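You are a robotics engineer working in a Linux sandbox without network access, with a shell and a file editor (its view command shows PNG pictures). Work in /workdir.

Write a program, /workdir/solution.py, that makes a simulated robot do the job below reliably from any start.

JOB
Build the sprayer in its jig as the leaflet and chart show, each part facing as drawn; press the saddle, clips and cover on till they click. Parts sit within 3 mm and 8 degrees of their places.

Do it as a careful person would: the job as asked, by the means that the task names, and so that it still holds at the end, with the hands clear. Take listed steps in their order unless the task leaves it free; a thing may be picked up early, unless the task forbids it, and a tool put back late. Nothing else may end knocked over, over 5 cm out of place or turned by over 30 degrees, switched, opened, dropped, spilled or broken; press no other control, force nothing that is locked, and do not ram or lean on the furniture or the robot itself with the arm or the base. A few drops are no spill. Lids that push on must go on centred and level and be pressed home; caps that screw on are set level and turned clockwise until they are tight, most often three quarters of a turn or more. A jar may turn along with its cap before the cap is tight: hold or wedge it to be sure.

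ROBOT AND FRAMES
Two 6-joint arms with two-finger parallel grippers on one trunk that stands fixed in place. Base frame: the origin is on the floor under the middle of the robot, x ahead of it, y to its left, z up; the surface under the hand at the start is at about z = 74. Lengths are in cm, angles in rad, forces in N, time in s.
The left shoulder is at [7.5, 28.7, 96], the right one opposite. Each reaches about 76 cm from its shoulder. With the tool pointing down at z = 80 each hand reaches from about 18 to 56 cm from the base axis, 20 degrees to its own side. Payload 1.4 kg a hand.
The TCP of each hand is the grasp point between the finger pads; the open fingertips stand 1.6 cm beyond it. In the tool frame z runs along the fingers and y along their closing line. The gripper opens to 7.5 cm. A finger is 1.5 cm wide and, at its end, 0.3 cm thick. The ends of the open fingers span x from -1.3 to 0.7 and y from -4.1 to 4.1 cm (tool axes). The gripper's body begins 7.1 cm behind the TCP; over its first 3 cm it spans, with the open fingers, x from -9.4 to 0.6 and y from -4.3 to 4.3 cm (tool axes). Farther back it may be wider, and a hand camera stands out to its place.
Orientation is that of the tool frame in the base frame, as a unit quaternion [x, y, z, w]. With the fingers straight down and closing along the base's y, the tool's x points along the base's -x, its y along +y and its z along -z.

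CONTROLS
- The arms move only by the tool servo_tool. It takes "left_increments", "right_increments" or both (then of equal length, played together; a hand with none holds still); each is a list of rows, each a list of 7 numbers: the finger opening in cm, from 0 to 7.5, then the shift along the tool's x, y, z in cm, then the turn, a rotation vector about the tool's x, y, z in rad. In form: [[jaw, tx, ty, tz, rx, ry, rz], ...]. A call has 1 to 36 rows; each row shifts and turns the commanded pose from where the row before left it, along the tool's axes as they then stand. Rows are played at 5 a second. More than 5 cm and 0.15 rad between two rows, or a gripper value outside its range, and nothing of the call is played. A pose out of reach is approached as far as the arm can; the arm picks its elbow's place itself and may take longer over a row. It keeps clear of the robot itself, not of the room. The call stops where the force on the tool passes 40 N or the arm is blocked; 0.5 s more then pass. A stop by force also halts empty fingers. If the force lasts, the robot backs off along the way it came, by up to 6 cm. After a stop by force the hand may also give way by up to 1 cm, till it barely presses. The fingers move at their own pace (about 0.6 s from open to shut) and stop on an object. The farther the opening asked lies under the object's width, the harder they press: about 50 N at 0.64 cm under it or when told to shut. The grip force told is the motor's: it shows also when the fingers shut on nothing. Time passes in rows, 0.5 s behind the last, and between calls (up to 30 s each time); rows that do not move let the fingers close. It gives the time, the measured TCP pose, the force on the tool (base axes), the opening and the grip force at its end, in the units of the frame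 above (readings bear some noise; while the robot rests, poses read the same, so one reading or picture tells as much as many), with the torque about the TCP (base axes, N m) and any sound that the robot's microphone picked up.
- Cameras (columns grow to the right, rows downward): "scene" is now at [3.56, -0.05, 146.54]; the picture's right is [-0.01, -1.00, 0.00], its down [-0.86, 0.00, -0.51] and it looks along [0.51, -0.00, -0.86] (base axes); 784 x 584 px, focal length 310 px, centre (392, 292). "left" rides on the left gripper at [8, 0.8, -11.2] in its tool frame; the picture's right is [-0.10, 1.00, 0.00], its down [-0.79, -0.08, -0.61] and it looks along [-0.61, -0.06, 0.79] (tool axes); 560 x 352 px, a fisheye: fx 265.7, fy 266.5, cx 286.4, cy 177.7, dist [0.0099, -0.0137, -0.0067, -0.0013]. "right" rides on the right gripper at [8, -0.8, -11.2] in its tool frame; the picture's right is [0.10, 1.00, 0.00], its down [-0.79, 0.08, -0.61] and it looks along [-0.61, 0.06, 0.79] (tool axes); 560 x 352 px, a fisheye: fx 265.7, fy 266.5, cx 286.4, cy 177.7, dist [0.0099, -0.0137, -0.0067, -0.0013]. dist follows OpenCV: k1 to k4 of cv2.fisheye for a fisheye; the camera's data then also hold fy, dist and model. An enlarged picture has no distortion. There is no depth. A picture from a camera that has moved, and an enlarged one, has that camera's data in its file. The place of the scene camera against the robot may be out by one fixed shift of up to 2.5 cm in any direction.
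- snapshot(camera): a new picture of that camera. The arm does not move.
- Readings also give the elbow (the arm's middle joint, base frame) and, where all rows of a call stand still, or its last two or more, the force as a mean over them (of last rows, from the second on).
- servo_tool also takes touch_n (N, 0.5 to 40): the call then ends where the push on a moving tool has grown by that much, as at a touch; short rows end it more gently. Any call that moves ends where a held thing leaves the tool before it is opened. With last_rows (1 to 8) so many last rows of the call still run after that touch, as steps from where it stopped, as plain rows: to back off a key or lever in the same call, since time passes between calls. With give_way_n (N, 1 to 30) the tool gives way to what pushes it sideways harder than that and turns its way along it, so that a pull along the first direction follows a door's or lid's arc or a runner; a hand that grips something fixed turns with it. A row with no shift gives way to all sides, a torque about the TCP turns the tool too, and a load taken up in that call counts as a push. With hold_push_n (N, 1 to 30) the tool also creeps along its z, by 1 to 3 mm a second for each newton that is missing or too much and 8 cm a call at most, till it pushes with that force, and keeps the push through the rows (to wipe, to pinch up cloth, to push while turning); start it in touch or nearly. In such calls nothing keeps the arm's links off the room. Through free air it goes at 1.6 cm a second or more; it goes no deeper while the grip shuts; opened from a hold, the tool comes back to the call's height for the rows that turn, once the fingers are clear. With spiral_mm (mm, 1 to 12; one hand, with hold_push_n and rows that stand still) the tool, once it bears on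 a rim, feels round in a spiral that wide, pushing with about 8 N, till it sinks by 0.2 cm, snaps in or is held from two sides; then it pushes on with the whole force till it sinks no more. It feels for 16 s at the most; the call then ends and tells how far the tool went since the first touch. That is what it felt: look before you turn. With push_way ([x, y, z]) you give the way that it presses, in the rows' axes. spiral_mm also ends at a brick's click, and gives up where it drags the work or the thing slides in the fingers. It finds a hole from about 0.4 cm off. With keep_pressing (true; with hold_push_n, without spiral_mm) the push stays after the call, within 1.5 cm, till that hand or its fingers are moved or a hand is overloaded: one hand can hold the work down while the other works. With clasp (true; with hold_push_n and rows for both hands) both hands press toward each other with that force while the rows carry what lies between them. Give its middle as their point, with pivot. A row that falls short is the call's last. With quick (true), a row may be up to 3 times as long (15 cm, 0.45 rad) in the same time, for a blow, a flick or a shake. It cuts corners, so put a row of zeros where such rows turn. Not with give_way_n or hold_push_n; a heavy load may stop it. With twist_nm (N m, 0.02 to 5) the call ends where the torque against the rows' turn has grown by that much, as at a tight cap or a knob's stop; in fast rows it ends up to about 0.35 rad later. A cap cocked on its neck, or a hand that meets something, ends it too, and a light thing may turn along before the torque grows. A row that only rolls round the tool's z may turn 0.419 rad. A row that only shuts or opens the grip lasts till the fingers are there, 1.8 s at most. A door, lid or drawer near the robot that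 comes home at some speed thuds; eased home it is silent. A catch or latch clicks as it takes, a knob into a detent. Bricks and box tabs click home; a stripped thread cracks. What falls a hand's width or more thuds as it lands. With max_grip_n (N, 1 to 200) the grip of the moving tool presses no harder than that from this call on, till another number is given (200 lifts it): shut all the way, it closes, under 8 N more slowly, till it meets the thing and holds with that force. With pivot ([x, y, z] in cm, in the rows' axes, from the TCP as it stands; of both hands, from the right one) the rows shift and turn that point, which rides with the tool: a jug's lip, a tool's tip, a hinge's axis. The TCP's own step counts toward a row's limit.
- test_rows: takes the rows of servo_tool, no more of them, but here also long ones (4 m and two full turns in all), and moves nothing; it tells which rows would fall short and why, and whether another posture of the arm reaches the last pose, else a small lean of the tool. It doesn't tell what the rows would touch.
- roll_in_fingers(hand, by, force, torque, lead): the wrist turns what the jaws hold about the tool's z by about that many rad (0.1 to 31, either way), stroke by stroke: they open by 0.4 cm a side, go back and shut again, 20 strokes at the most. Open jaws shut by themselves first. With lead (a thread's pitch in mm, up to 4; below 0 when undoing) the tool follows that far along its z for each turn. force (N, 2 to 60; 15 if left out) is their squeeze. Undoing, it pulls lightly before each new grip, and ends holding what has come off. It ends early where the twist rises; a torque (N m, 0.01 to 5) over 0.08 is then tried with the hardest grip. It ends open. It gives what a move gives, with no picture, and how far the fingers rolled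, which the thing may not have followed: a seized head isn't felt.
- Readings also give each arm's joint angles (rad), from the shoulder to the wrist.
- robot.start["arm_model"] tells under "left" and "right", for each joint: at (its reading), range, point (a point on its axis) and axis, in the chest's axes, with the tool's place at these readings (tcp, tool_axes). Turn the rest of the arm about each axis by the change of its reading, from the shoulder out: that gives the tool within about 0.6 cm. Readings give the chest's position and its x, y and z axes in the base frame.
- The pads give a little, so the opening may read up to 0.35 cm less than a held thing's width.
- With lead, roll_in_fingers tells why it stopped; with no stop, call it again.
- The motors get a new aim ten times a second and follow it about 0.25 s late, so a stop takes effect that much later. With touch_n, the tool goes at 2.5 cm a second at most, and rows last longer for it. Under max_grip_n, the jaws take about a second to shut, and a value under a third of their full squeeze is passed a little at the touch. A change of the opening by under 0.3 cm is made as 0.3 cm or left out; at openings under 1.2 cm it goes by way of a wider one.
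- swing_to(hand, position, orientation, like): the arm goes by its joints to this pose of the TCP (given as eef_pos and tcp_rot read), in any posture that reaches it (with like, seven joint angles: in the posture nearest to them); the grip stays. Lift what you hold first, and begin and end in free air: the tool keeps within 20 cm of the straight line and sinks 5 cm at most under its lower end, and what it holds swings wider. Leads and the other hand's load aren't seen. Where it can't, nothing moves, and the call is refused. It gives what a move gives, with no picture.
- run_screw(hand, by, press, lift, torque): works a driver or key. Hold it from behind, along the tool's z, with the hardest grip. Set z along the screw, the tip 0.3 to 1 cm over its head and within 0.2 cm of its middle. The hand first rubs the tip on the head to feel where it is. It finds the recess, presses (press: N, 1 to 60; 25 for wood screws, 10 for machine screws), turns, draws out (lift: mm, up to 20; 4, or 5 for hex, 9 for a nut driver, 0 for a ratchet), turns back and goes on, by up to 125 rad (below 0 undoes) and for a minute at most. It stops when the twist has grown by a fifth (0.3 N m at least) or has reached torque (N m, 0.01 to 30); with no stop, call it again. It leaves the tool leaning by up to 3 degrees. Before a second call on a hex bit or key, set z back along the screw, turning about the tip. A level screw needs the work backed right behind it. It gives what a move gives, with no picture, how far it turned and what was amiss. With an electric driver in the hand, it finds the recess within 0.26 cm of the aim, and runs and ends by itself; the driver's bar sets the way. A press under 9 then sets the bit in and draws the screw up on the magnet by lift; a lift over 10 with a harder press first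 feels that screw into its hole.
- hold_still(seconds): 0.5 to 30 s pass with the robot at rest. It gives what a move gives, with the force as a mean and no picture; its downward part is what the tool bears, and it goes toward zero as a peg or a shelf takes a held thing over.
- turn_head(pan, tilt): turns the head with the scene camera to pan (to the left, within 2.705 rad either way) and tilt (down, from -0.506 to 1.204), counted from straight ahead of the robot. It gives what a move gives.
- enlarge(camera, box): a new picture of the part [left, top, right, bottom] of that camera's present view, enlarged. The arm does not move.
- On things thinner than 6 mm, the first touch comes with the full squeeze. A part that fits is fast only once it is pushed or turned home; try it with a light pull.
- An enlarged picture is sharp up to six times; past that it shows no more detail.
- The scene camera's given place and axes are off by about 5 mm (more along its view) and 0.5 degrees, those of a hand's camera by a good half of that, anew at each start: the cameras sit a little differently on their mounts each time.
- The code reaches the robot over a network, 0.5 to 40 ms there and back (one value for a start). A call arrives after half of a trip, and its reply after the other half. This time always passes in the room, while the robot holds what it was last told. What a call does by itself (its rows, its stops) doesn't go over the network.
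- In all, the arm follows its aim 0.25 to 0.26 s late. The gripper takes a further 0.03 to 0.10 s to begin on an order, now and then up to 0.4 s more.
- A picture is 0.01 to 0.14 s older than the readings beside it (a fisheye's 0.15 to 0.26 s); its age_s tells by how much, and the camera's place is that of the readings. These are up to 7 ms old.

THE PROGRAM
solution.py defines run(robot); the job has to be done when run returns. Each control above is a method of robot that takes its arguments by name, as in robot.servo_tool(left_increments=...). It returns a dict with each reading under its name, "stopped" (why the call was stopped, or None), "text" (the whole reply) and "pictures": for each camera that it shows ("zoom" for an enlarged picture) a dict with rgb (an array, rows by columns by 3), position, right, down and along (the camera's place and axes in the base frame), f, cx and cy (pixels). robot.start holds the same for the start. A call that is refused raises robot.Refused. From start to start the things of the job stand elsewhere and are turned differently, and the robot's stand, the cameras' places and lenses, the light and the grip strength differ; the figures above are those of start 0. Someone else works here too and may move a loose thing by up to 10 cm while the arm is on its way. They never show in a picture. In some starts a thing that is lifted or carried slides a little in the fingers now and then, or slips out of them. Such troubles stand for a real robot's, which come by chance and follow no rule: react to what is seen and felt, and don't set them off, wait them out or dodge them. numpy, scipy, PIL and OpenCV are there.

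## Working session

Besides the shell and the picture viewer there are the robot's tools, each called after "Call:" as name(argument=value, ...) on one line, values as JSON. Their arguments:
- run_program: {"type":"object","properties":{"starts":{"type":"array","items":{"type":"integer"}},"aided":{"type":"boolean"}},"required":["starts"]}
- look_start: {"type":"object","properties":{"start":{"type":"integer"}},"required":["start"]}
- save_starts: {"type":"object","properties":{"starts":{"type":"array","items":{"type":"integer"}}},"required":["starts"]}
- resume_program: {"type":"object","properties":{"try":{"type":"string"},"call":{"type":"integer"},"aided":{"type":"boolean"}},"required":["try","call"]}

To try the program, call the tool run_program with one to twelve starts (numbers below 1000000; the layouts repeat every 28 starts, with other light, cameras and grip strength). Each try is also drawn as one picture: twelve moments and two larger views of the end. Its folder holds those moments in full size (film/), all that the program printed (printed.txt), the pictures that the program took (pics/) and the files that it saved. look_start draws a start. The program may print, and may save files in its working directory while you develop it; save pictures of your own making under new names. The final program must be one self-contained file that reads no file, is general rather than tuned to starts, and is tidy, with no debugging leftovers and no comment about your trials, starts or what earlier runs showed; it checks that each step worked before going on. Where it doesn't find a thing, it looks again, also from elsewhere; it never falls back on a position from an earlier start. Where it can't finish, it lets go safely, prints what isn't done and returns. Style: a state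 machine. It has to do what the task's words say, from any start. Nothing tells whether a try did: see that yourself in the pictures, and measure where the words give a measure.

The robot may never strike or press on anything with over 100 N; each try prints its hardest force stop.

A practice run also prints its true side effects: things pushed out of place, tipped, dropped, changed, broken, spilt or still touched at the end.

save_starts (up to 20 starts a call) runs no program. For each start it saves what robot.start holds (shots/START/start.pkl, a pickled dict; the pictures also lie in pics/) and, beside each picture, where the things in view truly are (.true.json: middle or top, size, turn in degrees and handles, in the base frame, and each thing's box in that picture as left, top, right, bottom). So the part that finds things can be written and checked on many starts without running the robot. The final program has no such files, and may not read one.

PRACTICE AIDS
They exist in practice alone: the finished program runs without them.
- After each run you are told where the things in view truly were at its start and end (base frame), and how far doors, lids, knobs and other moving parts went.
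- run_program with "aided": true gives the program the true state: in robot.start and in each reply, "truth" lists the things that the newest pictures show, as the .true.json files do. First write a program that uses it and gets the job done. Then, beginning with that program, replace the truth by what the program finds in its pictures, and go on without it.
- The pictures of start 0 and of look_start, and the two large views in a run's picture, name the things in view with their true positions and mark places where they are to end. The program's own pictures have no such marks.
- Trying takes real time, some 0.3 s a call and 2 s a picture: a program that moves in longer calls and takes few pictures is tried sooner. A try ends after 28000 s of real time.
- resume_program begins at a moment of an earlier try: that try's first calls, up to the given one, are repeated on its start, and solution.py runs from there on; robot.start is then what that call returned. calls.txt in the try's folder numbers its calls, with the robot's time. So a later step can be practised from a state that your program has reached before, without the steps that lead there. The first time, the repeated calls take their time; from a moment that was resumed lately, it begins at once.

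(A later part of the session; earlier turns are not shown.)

```bash
cd /workdir; cat src/e_models.py src/i_hand.py
```

```text
# ---------------------------------------------------------------- shapes of the things
# Frame of the sprayer: x from the handle to the barrel, y from the jet to the motor,
# z up from the shell's rim. Each part's own frame has these axes when it is seated.

TABLE_Z = 74.0
PLATE = 1.0
SHELL_IN_JIG = (0.02, 0.04, 2.95)
BARREL = 6.0
HANDLE_POSTS = [(2.0, 8.3), (2.0, 0.9), (-8.14, 8.31), (-8.14, 1.3)]
BARREL_POSTS = [(8.15, 10.0), (3.85, 10.0), (7.965, 1.2), (8.05, -9.8), (3.94, -9.8)]


def rounded(x, y, radius, grow=0.0):
    """Outline of a rectangle with round corners, grown on every side."""
    corners = [(x[1] - radius, y[1] - radius), (x[0] + radius, y[1] - radius),
               (x[0] + radius, y[0] + radius), (x[1] - radius, y[0] + radius)]
    angles = (np.arange(4)[:, None] + np.arange(5) / 4) * np.pi / 2
    return (np.array(corners)[:, None] + (radius + grow) * np.stack([np.cos(angles), np.sin(angles)], -1)
            ).reshape(-1, 2)


def handle_outline(grow=0.0, back=2.99):
    return rounded((-9.25, back), (0.19, 9.31), 1.36, grow)


def window_outline(grow=0.0):
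    return rounded((-7.23, 1.29), (1.70, 5.70), 0.89, grow)


def loft(loops, paint, sharp=True):
    """A closed band whose cross sections run through the loops, given as (outline, level)."""
    sections = np.stack([ring(outline, 2, level) for outline, level in loops], 1)
    return [Piece(a, b, paint, sharp=sharp) for a, b in zip(sections, np.roll(sections, -1, 0))]


def chamfered(axis, face, way, thick, span, floor, top, chamfer, paint):
    """A wall that faces against way along the axis, with a lead-in at its top."""
    profile = [(face, floor), (face + way * thick, floor), (face + way * thick, top),
               (face + way * chamfer, top), (face, top - chamfer)]
    return prism(profile, 1 - axis, *span, paint)


def guides(axis, middle, half, thick, span, floor, top):
    return [chamfered(axis, middle + way * half, way, thick, span, floor, top, 0.15, 'grey') for way in (-1, 1)]


def cradle(axis, place, half, bed, ribs, floor, top=-0.05):
    """Ribs across the axis and two end stops round a part with these half sizes."""
    thin = half[axis] < 0.5
    pieces = guides(1 - axis, place[1 - axis], half[1 - axis], 0.21,
                    about(place[axis], min(0.6, half[axis] + 0.21)), floor, -0.4)
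    for rib in ribs:
        spans = [about(place[axis], half[axis]), about(rib, 0.205)]
        pieces += guides(axis, place[axis], half[axis], 0.21 if thin else 0.3, spans[1], floor, top)
        pieces.append(box(spans[axis], spans[1 - axis], (floor, bed), 'grey'))
    return pieces


def ledges(axis, place, reach, bed, floor, top):
    """The two pockets that take the legs of a clip whose width lies along the axis."""
    pieces = []
    for way in (-1, 1):
        spans = [about(place[axis], 0.657), sorted(place[1 - axis] + way * np.array(reach))]
        pieces += guides(axis, place[axis], 0.657, 0.25, spans[1], floor, top)
        pieces.append(box(spans[axis], spans[1 - axis], (floor, bed), 'grey'))
    return pieces


SEATS = {'water pump': (BARREL, 2.053, 0.14), 'pump motor': (BARREL, 6.706, 0.04),
         'inlet valve': (BARREL, -5.994, 0.29), 'inline filter': (BARREL, -2.294, 0.045),
         'brass jet': (BARREL, -9.551, 0.047), 'lamp board': (BARREL, -7.947, 0.05),
         'trigger switch': (2.143, 4.003, 0.27), 'battery cell': (-3.276, 7.509, 0.25),
         'charging board': (-8.09, 4.702, 0.0), 'control board': (-3.022, 0.768, 0.0),
         'far cell clip': (-1.77, 7.509, 0.6), 'near cell clip': (-4.778, 7.509, 0.6),
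         'motor saddle': (BARREL, 6.706, 0.64), 'vented cover': (0, 0, 0)}


def shell_solid():
    deep, floor = -2.3, -1.64
    pieces = [rod(1.42, 0, 2.13, 2.89, 'grey', (-6.02, 0.05), bevel=0.1),
              prism(circle(0.3, (-6.02, 0.05), 8), 0, 1.6, 2.13, 'grey', sharp=False)]
    for way in (-1, 1):
        end = [(3.25, 0), (8.75, 0), (8.5, -1.2), (7.2, -2.2), (4.8, -2.2), (3.5, -1.2)]
        pieces += [box(sorted(BARREL + way * np.array([2.75, 3.05])), (-11.1, 11.1), (-0.5, 0), 'grey'),
                   box(sorted(BARREL + way * np.array([3.05, 3.25])), (-0.24, 9.38), (-0.5, 0), 'grey'),
                   prism(end, 1, *sorted((way * 10.7, way * 11.1)), 'grey')]
    for a in np.arange(8) * np.pi / 8:
        section = [(BARREL + r * math.cos(t), -0.45 - (r - 1.0) * math.sin(t))
                   for r, t in ((2.75, a), (3.05, a), (3.05, a + np.pi / 8), (2.75, a + np.pi / 8))]
        pieces.append(prism(section, 1, -11.1, 11.1, 'grey', sharp=False))
    for outer, inner, low in ((handle_outline(), handle_outline(-0.31), floor),
                              (window_outline(0.31), window_outline(), -1.95)):
        pieces += loft([(outer, low), (outer, 0), (inner, 0), (inner, low)], 'grey')
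    pieces += loft([(handle_outline(-0.2), -1.95), (handle_outline(), floor), (window_outline(0.1), floor),
                    (window_outline(0.1), -1.95)], 'grey', sharp=False)
    for outside, inside, way in ((0.19, 0.5, 1), (9.31, 9.0, -1)):
        pieces += [box((1.4, 2.9), sorted((outside, inside)), (floor, 0), 'grey'),
                   prism([(2.9, inside), (1.9, inside), (2.9, inside + way)], 2, floor, 0, 'grey', sharp=False)]
    for posts, top in ((BARREL_POSTS, 1.165), (HANDLE_POSTS, 1.05)):
        pieces += [rod(0.265, 2, -1.5, top, 'grey', at, sides=12) for at in posts]
    pieces += cradle(0, SEATS['pump motor'], (1.387, 2.136), -1.31, (8.307, 5.104), deep)
    pieces += cradle(0, SEATS['water pump'], (1.336, 1.784), -1.16, (3.252, 1.851), deep)
    pieces += cradle(0, SEATS['inline filter'], (0.935, 1.63), -0.855, (-1.196, -3.39), deep)
    pieces += cradle(0, SEATS['inlet valve'], (0.937, 1.136), -0.76, (-5.243, -6.746), deep)
    pieces += cradle(0, SEATS['brass jet'], (0.835, 0.836), -0.753, (-9.149,), deep)
    pieces += cradle(1, SEATS['lamp board'], (1.738, 0.113), -1.55, (4.546, 7.454), deep)
    pieces += cradle(1, SEATS['battery cell'], (3.294, 0.938), -0.653, (-0.368, -6.184), floor, top=0.26)
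    pieces += cradle(0, SEATS['trigger switch'], (0.354, 1.435), -0.75, (5.0, 3.0), floor)
    pieces += cradle(1, SEATS['control board'], (3.548, 0.113), -1.3, (0.187, -6.231), floor)
    pieces += cradle(0, SEATS['charging board'], (0.113, 2.04), -1.3, (6.41, 3.0), floor)
    for name in ('far cell clip', 'near cell clip'):
        pieces += ledges(0, SEATS[name], (0.956, 1.416), -0.25, floor, 0.15)
    return Solid(pieces + ledges(1, SEATS['motor saddle'], (1.416, 1.877), -0.36, deep, 0.05))


def cover_solid():
    pieces = []
    for radius, top, span in ((3.05, 2.53, (-11.1, 11.1)), (3.25, 2.75, (-0.24, 9.38))):
        dome = [(BARREL + radius * math.cos(a), 0.7 + (top - 0.7) * math.sin(a)) for a in np.linspace(0, np.pi, 17)]
        pieces.append(prism([(BARREL + radius, 0)] + dome + [(BARREL - radius, 0)], 1, *span, 'white'))
    edge = [(0, 0)] + [(0.26 * (1 - math.cos(a)), 1.68 + 0.26 * math.sin(a)) for a in np.linspace(0, np.pi / 2, 4)]
    pieces += loft([(handle_outline(-inset, 4.5), z) for inset, z in edge]
                   + [(window_outline(inset), z) for inset, z in edge[::-1]], 'white')
    return Solid(pieces + [rod(0.32, 2, 1.93, 1.944, 'any', at, sides=12) for at in HANDLE_POSTS])


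# The jig's blocks: the axis they face along, their inner face, the way outward, and their span.
BLOCKS = [(1, 9.426, 1, (-5.01, -1.5)), (1, 0.156, -1, (-5.01, -1.5)), (0, -9.293, -1, (3.03, 6.55)),
          (0, 9.348, 1, (5.04, 8.05)), (0, 9.237, 1, (-10.28, -8.05)), (0, 2.823, -1, (-10.28, -8.05))]
BLOCK_THICKNESS, BLOCK_HEIGHT = 1.25, 2.82


def jig_solid():
    pads = [((-8.84, -7.63), (1.02, 8.57), 1.0), ((4.83, 7.25), (8.05, 9.06), 0.38),
            ((4.83, 7.25), (0.51, 2.53), 0.28), ((4.83, 7.25), (-9.57, -8.56), 0.38)]
    return Solid([box((-11.25, 11.25), (-13.1, 13.1), (-PLATE, 0), 'grey', bevel=0.1)]
                 + [chamfered(axis, face, way, BLOCK_THICKNESS, span, 0, BLOCK_HEIGHT, 0.4, 'blue')
                    for axis, face, way, span in BLOCKS]
                 + [box(x, y, (0, height), 'blue') for x, y, height in pads])


def kitting_board(rails, slots):
    """A board with pairs of rails, as (axis, place, half gap, half length, height), and slots."""
    for axis, place, reach in slots:
        for way in (-1, 1):
            rails = rails + [(axis, np.add(place, way * reach * np.eye(2)[1 - axis]), 0.11, 0.25, 1.1)]
    pieces = [box((-5.5, 5.5), (-12.5, 12.5), (-0.8, 0), 'grey', bevel=0.08)]
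    for axis, place, gap, length, height in rails:
        for way in (-1, 1):
            spans = [sorted(place[axis] + way * np.array([gap, gap + 0.25])), about(place[1 - axis], length)]
            pieces.append(box(spans[axis], spans[1 - axis], (0, height), 'grey'))
    return Solid(pieces)


def arch(axis, outer, inner, half_height, paint):
    """A clip or saddle whose legs stand apart along the axis."""
    bar = half_height - 0.25
    outlines = [rectangle((-outer, outer), (bar, half_height))]
    for way in (-1, 1):
        outlines.append([(way * outer, bar), (way * outer, -half_height), (way * (inner + 0.135), -half_height),
                         (way * inner, 0.21 - half_height), (way * inner, bar)])
    return [prism(outline, 1 - axis, -0.6, 0.6, paint) for outline in outlines]


def banded(radius, axis, levels, paints):
    return [rod(radius, axis, lo, hi, paint, bevel=0.06 * (lo == levels[0] or hi == levels[-1]))
            for lo, hi, paint in zip(levels, levels[1:], paints)]


Pad = namedtuple('Pad', 'axis span patches')


def pad(axis, half_width, *patches):
    """Two opposite faces that the fingers may hold, with their patches in the other two coordinates."""
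    return Pad(axis, (-half_width, half_width), patches)


class Kind:
    """What is known of a sort of part: its shape, where to hold it, its symmetry and how it can lie."""

    def __init__(self, pieces, paint, pads, entry, round_axis=None, two_way=False, snaps=False,
                 weight_at=(0, 0, 0), press_at=()):
        self.solid = pieces if isinstance(pieces, Solid) else Solid(pieces)
        self.paint, self.pads, self.entry = PAINT[paint], pads, entry
        self.round_axis, self.snaps = round_axis, snaps
        self.weight_at = np.array(weight_at, float)
        self.press_at = press_at or [(0, 0, self.solid.hi[2])]
        self.reach = np.linalg.norm(self.solid.corners, axis=1).max()
        self.large, self.thin = bool(self.reach > 8), bool(min(self.solid.hi - self.solid.lo) < 0.55)
        self.body = Solid(pieces[:1]) if self.thin else self.solid
        rolls = np.eye(3)[None] if round_axis is None else spin(round_axis, np.arange(24) * np.pi / 12)
        self.twins = pose(np.concatenate([rolls, rolls @ rz(np.pi)]) if two_way else rolls)
        downs = []
        for down in (-EZ,) if self.large else (-EZ, EZ, -EX, EX, -EY, EY):
            if not any((self.twins[:, :3, :3] @ down @ other > 0.99).any() for other in downs):
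                downs.append(down)
        self.lies = [aligning(down, -EZ) for down in downs]

    def lying(self, rot, at=(0, 0, 0)):
        """The pose with this turn in which the part's lowest corner is as high as the point."""
        return pose(rot, at - EZ * (self.solid.corners @ rot[2]).min())

    @functools.cache
    def ways_to_lie(self):
        """All poses on a level surface that look different, in steps of 15 degrees."""
        poses = []
        for lie, yaw in itertools.product(self.lies, np.arange(24) * np.pi / 12):
            T = self.lying(rz(yaw) @ lie)
            looks = (T @ self.twins)[:, :3, :3]
            if all((looks * other[:3, :3]).sum((1, 2)).max() < 2.99 for other in poses):
                poses.append(T)
        return poses

    def nearest_twin(self, T, other):
        """The pose that looks like T and is turned least from the other."""
        twins = T @ self.twins
        T = twins[(twins[:, :3, :3] * other[:3, :3]).sum((1, 2)).argmax()]
        if self.round_axis is None:
            return T
        axis = self.round_axis
        return pose(aligning(other[:3, axis], T[:3, axis]) @ other[:3, :3], T[:3, 3])

    def apart(self, T, other):
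        """Distance and angle between two poses of the part."""
        T = self.nearest_twin(T, other)
        return norm(T[:3, 3] - other[:3, 3]), norm(rotvec(T @ inv(other)))

    def levelled(self, T):
        """The nearest pose in which the part lies on a face, and the angle to it."""
        if self.round_axis is None:
            ups = np.vstack([T[:3, :3].T, -T[:3, :3].T])
        else:
            axis = T[:3, self.round_axis]
            ups = unit([axis, -axis, EZ - axis * axis[2]])
        up = ups[ups[:, 2].argmax()]
        return pose(aligning(up, EZ) @ T[:3, :3], T[:3, 3]), angle_between(up, EZ)


def square(u, v):
    return (-u, u), (-v, v)


def arch_pads(axis, outer, inner, half_height):
    legs = [(sorted((way * inner, way * outer)), (-half_height, half_height)) for way in (-1, 1)]
    return [pad(axis, outer, square(0.6, half_height)),
            pad(1 - axis, 0.6, ((-outer, outer), (half_height - 0.25, half_height)), *legs)]


def handle_pads(z):
    return [Pad(1, (0.19, 1.70), [((-6.3, 0.4), z)]), Pad(1, (5.70, 9.31), [((-6.3, 0.4), z)]),
            Pad(0, (-9.25, -7.23), [((2.6, 4.8), z)])]


PUMP = Kind([box((-1.29, 1.29), (-0.78, 1.75), (-1.3, 1.3), 'black', bevel=0.15),
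             box((-1.29, 1.29), (-1.75, -0.78), (-1.3, 1.3), 'cream', bevel=0.15),
             rod(0.3, 1, -2.29, -1.75, 'cream', (0, -0.11), bevel=0.04, sides=16),
             box((-0.19, 0.19), (0.465, 1.465), (1.3, 1.305), 'white'),
             prism([(-0.64, 0.465), (0.64, 0.465), (0, -0.4)], 2, 1.3, 1.305, 'white')],
            'black', [pad(1, 1.75, square(1.15, 1.15)), pad(0, 1.3, square(1.6, 1.15)),
                      pad(2, 1.3, square(1.15, 1.6))], entry=1.11)
MOTOR = Kind(banded(1.35, 1, (-2.1, 1.46, 2.1), ('silver', 'red'))
             + [rod(0.35, 1, -2.77, -2.1, 'brass', bevel=0.04, sides=16)],
             'red', [pad(0, 1.35, square(2.0, 0)), pad(1, 2.1, square(1.2, 0.5), square(0.5, 1.2), square(0.9, 0.9))],
             entry=0.91, round_axis=1)
VALVE = Kind([box((-0.9, 0.9), (-1.1, 1.1), (-1.05, 1.05), 'green', bevel=0.13),
              rod(0.35, 0, -2.42, -0.9, 'green', (0, -0.05), bevel=0.05, sides=16)],
             'green', [pad(1, 1.1, square(0.8, 0.95)), pad(0, 0.9, square(1.0, 0.95)), pad(2, 1.05, square(0.8, 1.0))],
             entry=0.71)
FILTER = Kind(banded(0.9, 1, (-1.6, -1.41, -1.11, 1.11, 1.41, 1.6), ('orange', 'white') * 2 + ('orange',)),
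              'orange', [pad(0, 0.9, square(1.5, 0)), pad(1, 1.6, square(0.8, 0.3), square(0.3, 0.8), square(0.6, 0.6))],
              entry=0.45, round_axis=1, two_way=True)
JET = Kind([rod(0.8, 1, -0.8, 0.8, 'brass', bevel=0.09), prism(circle(0.7, sides=12), 1, -0.805, 0.805, 'any', sharp=False),
            Piece(ring(circle(0.5, sides=16), 1, -0.8), ring(circle(0.25, sides=16), 1, -1.1), 'black')],
< truncated lines 274-330 >
... rectangle((back, front), (inner, outer))]
                 for z, back, front, inner, outer in FINGER]
        pieces += [Piece(a, b, 'hand', bevel=0.06, sharp=a[0][2] > -2) for a, b in zip(rings, rings[1:])]
    return Solid(pieces + [box((-9.4, 0.7), (-4.6, 4.6), (-10, -6.7), 'hand', sharp=False)])


def camera_mount(side):
    right, along = unit([-0.098 * side, 0.995, 0]), unit([-0.609, -0.06 * side, 0.791])
    return pose(np.stack([right, np.cross(along, right), along], 1), (8, 0.8 * side, -11.18))


def finger_points():
    """Points over the front part of one finger: x, y from the jaw line, z, and y as a share of its thickness."""
    points = []
    for z in np.r_[np.arange(1.6, 0, -0.15), np.arange(0, -4.6, -0.35)]:
        back, front, outer = finger_at(z, 1) - 0.03, finger_at(z, 2) + 0.04, finger_at(z, 4) + 0.04
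        across = np.linspace(back, front, 2 + int((front - back) / (0.15 if z > 1.5 else 0.45 if z > -1 else 0.9)))
        points += [(x, outer, z, 1) for x in across]
        points += [(x, share * outer, z, share) for x in (across if z > 1.5 else (back, front))
                   for share in ((0, 0.25, 0.5, 0.75) if z > 1.5 else (0, 0.35, 0.7) if z > 0 else (0, 0.5))]
    return np.array(points)


def body_points(side):
    """Points round the gripper's body, the wrist and the camera."""
    palm = [(x, y, z) for x in np.linspace(-9.4, 0.6, 5) for y in np.linspace(-4.5, 4.5, 5) for z in (-7.0, -9.5)
            if z > -8 or abs(y) > 4 or x in (-9.4, 0.6)]
    heels = [(x, y, z) for x, z in ((-9.4, -5.3), (-7.5, -4.8)) for y in np.linspace(-3.5, 3.5, 5)]
    wrist = [(x, y, z) for z, radius in ((-13, 3.2), (-18, 5.0), (-23, 5.0)) for x, y in circle(radius, (-4.4, 0), 6)]
    cube = apply(camera_mount(side), list(itertools.product((-1.4, 1.4), (-1.4, 1.4), (-2.9, 0))))
    return np.vstack([palm, heels, wrist, cube, [(x, 0.4 * side, -12.5) for x in (2, 5)]])


FINGER_POINTS = finger_points()
BODY_POINTS = {side: body_points(side) for side in (1, -1)}


# ---------------------------------------------------------------- moving an arm and looking with its camera

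# For each joint: its backlash, how far its friction lets it trail its command, and its stiffness in N cm.
PLAY = np.array([0.002, 0, 0, 0, 0.002, 0])
TRAIL = np.array([0.002, 0.0065, 0.005, 0.004, 0.004, 0.003])
STIFFNESS = np.array([8000, 8000, 8000, 1000, 1000, 1000])
WIDE_OPEN = 7.5


class Stopped(Exception):
    """A move did not run to its end."""


class Arm:
    """One arm. Its poses are corrected by the calibration, and near the work by a bias that the camera measures."""

    def __init__(self, robot, name):
        self.robot, self.name, self.side = robot, name, SIDES[name]
        self.offsets, self.mount, self.bias = np.zeros(6), camera_mount(self.side), pose()
        lens = robot.start['pictures'][name]
        self.lens = lens['f'], np.array([lens['cx'], lens['cy']]), np.array(lens['rgb'].shape[1::-1])
        self.links = None
        self.read(robot.start)
        self.command = self.motors
        self.jaw, self.parked, self.clicked = WIDE_OPEN, False, False

    def read(self, reply):
        """Takes the joint angles, refined by the finer reading of the tool's place."""
        angles = np.delete(reply[self.name + '_joint angles'], 2)
        place = np.array(reply[self.name + '_eef_pos'])
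        J = jacobian(self.side, angles, place)[:3]
        miss = place - forward(self.side, angles)[:3, 3]
        self.motors = angles + J.T @ np.linalg.solve(J @ J.T + 200 * np.eye(3), miss)
        self.links = self.motors if self.links is None else np.clip(self.links, self.motors - PLAY, self.motors + PLAY)
        self.gap, self.force = reply[self.name + '_finger_gap'], np.array(reply[self.name + '_contact_force'])

    @property
    def joints(self):
        return self.links + self.offsets

    @property
    def T(self):
        return self.bias @ forward(self.side, self.joints)

    def send(self, rows, **options):
        for first in range(0, len(rows), 36):
            reply = self.robot.servo_tool(**{self.name + '_increments': rows[first:first + 36]}, **options)
            self.read(reply)
            self.clicked |= 'click' in reply['text'].lower()
            note_reply(reply)  #dev
            if reply['stopped'] or 'out of reach' in reply['text']:
                self.command = self.motors
                raise Stopped(reply['stopped'])

    def play(self, commands, pace, rest=1):
        """Commands the motors through these angles, easing in and out, at up to pace cm a row."""
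        commands = np.vstack([self.command, np.clip(commands, JOINT_LO + 0.03, JOINT_HI - 0.03)])
        tools = forward(self.side, commands)
        cost = [max(norm(step[:3, 3]) / pace, norm(rotvec(step)) / min(0.12, 0.06 * pace), 1e-6)
                for step in inv(tools[:-1]) @ tools[1:]]
        marks, count = np.r_[0, np.cumsum(cost)], math.ceil(sum(cost))
        speeds = np.r_[0.3, 0.7, np.ones(count - 2), 0.7, 0.3] if count > 1 else np.ones(1)
        times = np.r_[0, np.cumsum(speeds)] * marks[-1] / speeds.sum()
        tools = forward(self.side, np.stack([np.interp(times, marks, angles) for angles in commands.T], 1))
        rows = [[self.jaw, *step[:3, 3].tolist(), *rotvec(step).tolist()] for step in inv(tools[:-1]) @ tools[1:]]
        self.command, self.parked = commands[-1], False
        self.send(rows + [[self.jaw] + [0.0] * 6] * rest)

    def follow(self, waypoints, pace):
        """Moves the joints through these angles; each first takes up its backlash and its friction."""
        lead = self.motors - self.links + np.clip(self.command - self.motors, -TRAIL, TRAIL)
        commands, last = [], self.joints
        for joints in waypoints:
            lead = np.where(np.abs(joints - last) > 2e-4, np.sign(joints - last) * (TRAIL + 0.8 * PLAY), lead)
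            commands += [last - self.offsets + lead] * (not commands) + [joints - self.offsets + lead]
            last = joints
        self.play(commands, pace)

    def relax(self):
        """Takes back whatever push the command still has."""
        self.play([self.motors + np.clip(self.command - self.motors, -TRAIL, TRAIL)], 1.0, 0)

    def line(self, goal, pace=1.2):
        """Moves the tool in a straight line."""
        start = self.T
        tools = np.array([blend(start, goal, f) for f in np.linspace(0, 1, 2 + int(norm((goal - start)[:3, 3])))[1:]])
        self.follow(inverse(self.side, inv(self.bias) @ tools)[0], pace)

    def wrist_turn(self, shift, yaw=0.0):
        """The turn of the last three joints that shifts the tool over the table and turns it about the vertical."""
        J = jacobian(self.side, self.joints, self.T[:3, 3])[[0, 1, 5], 3:] * [[1], [1], [8]]
        return np.r_[0, 0, 0, np.linalg.solve(J.T @ J + 2 * np.eye(3), J.T @ [shift[0], shift[1], 8 * yaw])]

    def settle(self, goal, within=0.05, height=0.15):
        """Corrects the tool's place till it is at the goal; the last bit is left to the wrist."""
        for _ in range(5):
            error = twist_between(self.T, goal, goal[:3, 3])
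            if abs(error[2]) > height or norm(error[:2]) > 0.35 or norm(error[3:5]) > 0.025:
                self.line(goal)
            elif norm(error[:2]) > within or abs(error[5]) > 0.008:
                self.follow([self.joints + self.wrist_turn(error, error[5])], 1.0)
            else:
                return

    def reach(self, goal, within=0.05, height=0.15):
        self.line(goal)
        self.settle(goal, within, height)

    def travel(self, goal, relief, load=np.zeros((0, 3)), clearance=2.0):
        """Swings to a pose by the joints, lifting the hand and its load over what stands in the way."""
        self.bias = pose()
        fingers = [finger_cloud(gap, 0, FINGER_CORNERS) for gap in (self.gap, self.jaw)]
        cloud = np.vstack([BODY_POINTS[self.side], *fingers, load])
        share = np.linspace(0, 1, 61)[:, None]
        direct = forward(self.side, self.joints + share * (inverse(self.side, goal)[0] - self.joints))
        inward = unit((shoulder(self.side) - direct[:, :3, 3]) * (1, 1, 0)) * np.sin(np.pi * share)
        routes = []
        for pull in (0, 5, 10, 15):
            tools = shifted(direct, pull * inward)
            lift = np.maximum(0, relief.sunk(apply(tools, cloud), 1.2) + clearance)
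            routes.append((lift.max() + 0.2 * pull, tools, lift))
        _, tools, lift = min(routes, key=lambda route: route[0])
        height = np.pad(tools[:, 2, 3] + lift, 1, 'edge')
        height = np.max([height[:-2], height[1:-1], height[2:]], 0)
        tools[:, 2, 3] = np.minimum(np.maximum.accumulate(height), np.maximum.accumulate(height[::-1])[::-1])
        self.follow(inverse(self.side, np.concatenate([tools, [goal]]))[0], 3.0 if len(load) else 4.2)

    def park(self, relief):
        """Moves the hand out of the other's way and out of the scene camera's view."""
        if not self.parked:
            self.travel(pose(DOWN, (24, 58 * self.side, 100)), relief, clearance=4.0)
            self.parked = True

    def set_jaw(self, opening, force=None):
        self.jaw = float(np.clip(opening, 0, WIDE_OPEN))
        self.send([[self.jaw] + [0.0] * 6] * 3, **({'max_grip_n': force} if force else {}))

    def push(self, force, point, pace=0.8):
        """Sets the command as far beyond the present one as it takes to press on a point with this force."""
        torques = jacobian(self.side, self.joints, point)[:3].T @ force
        self.play(self.command + np.linspace(0, 1, 5)[1:, None] * torques / STIFFNESS, pace, 2)

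    def correct(self, change, view):
        """Takes it that the hand, and the view that it has just taken, truly lie changed by so much."""
        self.bias, view.T = change @ self.bias, change @ view.T
        view.others[-1] = self.hand()

    def hand(self):
        return hand_solid(max(self.gap, 0)), self.T

    def camera(self):
        return self.T @ self.mount

    def look(self, point, radius, others):
        """An enlarged view of what lies within a radius of a point, with the things known to be in it."""
        to = apply(inv(self.camera()), point)
        f, centre, size = self.lens
        half = np.array([f * min(0.62, math.atan(radius / norm(to))), 10])
        centre = np.clip(centre + f * angle_between(to, EZ) * unit(to[:2]), half, size - half)
        box = np.rint(np.r_[centre - half, centre + half]).astype(int).tolist()
        view = View.of(self.robot.enlarge(camera=self.name, box=box)['pictures']['zoom'])
        view.T, view.others = self.camera(), others + [self.hand()]
        return view


# ---------------------------------------------------------------- calibration

Glimpse = namedtuple('Glimpse', 'arm links whiten camera')


class Calibration:
    """Finds the joints' offsets, the cameras' mounts and the jig's place from views of the jig and the fingers."""
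    POSTURES = [(15, 0, 0, 12), (5, 0, 55, 11), (20, 0, -60, 10), (35, 0, 10, 8), (0, 18, -35, 8), (25, -15, 85, 8),
                (30, 15, -90, 8), (-10, -15, 15, 8), (25, 0, 35, 9), (25, 0, -30, 9), (40, 0, 60, 9), (40, 0, -60, 9)]
    DOUBT = np.r_[np.tile(np.repeat([0.035, 0.25, 0.006], [6, 3, 3]), 2), 2.0, 2.0, 0.015]

    def __init__(self, arms, bench):
        self.arms, self.bench, self.first_guess = arms, bench, bench.jig
        self.jig_views, self.finger_views = [], []
        self.unknowns = np.zeros(len(self.DOUBT))

    def viewpoints(self, arm):
        """Poses over the jig, turned many ways, from which the hand's camera looks at it."""
        for tilt, roll, yaw, height in self.POSTURES:
            middle = self.bench.jig[:3, 3]
            heading = math.atan2(*(middle - shoulder(arm.side))[1::-1])
            rot = rz(heading) @ ry(-tilt * DEG) @ rx(arm.side * roll * DEG) @ rz(arm.side * yaw * DEG) @ DOWN
            camera = pose(rot, height * EZ) @ camera_mount(arm.side)
            aim = camera[:3, 3] - camera[:3, 2] * camera[2, 3] / camera[2, 2]
            T = pose(rot, middle - 0.7 * aim + height * EZ)
            q, slack = inverse(arm.side, T)
            if slack > 1.5 and np.minimum(q - JOINT_LO, JOINT_HI - q).min() > 0.12:
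                yield T

    def observe(self, arm):
        """Measures the jig and the fingers from where the arm stands; tells whether the jig was found."""
        jig = self.bench.jig
        view = arm.look(jig[:3, 3], 15, [(TABLE, pose()), (JIG, jig)])
        hand, view.others = view.others[2], [view.others[0], view.others[2]]
        small, tcp = view.cut(np.zeros(2), view.size, 0.5), arm.T[:3, 3]
        fit = fit_pose(JIG, jig, [small], spread(2.5, 0.08), reach=1.5, pivot=tcp, search=3.5, most=400)
        for reach, picture in ((0.6, small), (0.2, view)):
            fit = fit_pose(JIG, fit.T, [picture], spread(2.5, 0.08), reach=reach, pivot=tcp)
        if fit.score < 0.45:
            return False
        self.jig_views.append(Glimpse(arm, arm.links, self.whitener(fit, 0.05, 0.002), inv(fit.T) @ view.T))
        view.others = [(TABLE, pose()), (JIG, fit.T)]
        fit = fit_pose(*hand, [view], spread(0.4, 0.02), reach=0.25, pivot=tcp, search=0.6)
        if fit.score > 0.5 and fit.count > 20:
            self.finger_views.append(Glimpse(arm, arm.links, self.whitener(fit, 0.1, 0.03), inv(fit.T) @ view.T))
        self.solve()
        return True

    @staticmethod
    def whitener(fit, shift, rot):
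        return np.linalg.inv(np.linalg.cholesky(np.linalg.inv(fit.info) + np.linalg.inv(spread(shift, rot))))

    def adopt(self, unknowns):
        for arm, own in zip(self.arms.values(), unknowns[:24].reshape(2, 12)):
            arm.offsets, arm.mount = own[:6], camera_mount(arm.side) @ pose(turn(own[9:]), own[6:9])
        self.bench.jig = moved(self.first_guess, np.r_[unknowns[24:26], 0, 0, 0, unknowns[26]], self.first_guess[:3, 3])

    def misfits(self, unknowns):
        self.adopt(unknowns)
        rows = []
        for views in (self.jig_views, self.finger_views):
            for arm, links, whiten, camera in views:
                tool = forward(arm.side, links + arm.offsets)
                seen = (self.bench.jig if views is self.jig_views else tool) @ camera
                rows.append(whiten @ twist_between(tool @ arm.mount, seen, tool[:3, 3]))
        return np.array(rows)

    def solve(self):
        weights = 1.0
        for _ in range(3):
            misfits = self.misfits(self.unknowns)
            slopes = np.stack([((self.misfits(self.unknowns + 0.01 * step) - misfits) * weights).ravel() / 0.01
                               for step in np.diag(self.DOUBT)], 1)
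            change = np.linalg.solve(slopes.T @ slopes + np.eye(len(self.DOUBT)),
                                     -slopes.T @ (misfits * weights).ravel() - self.unknowns / self.DOUBT)
            self.unknowns = self.unknowns + change * self.DOUBT
            weights = 1 / np.sqrt(1 + (self.misfits(self.unknowns) ** 2).sum(1, keepdims=True) / 25)
```

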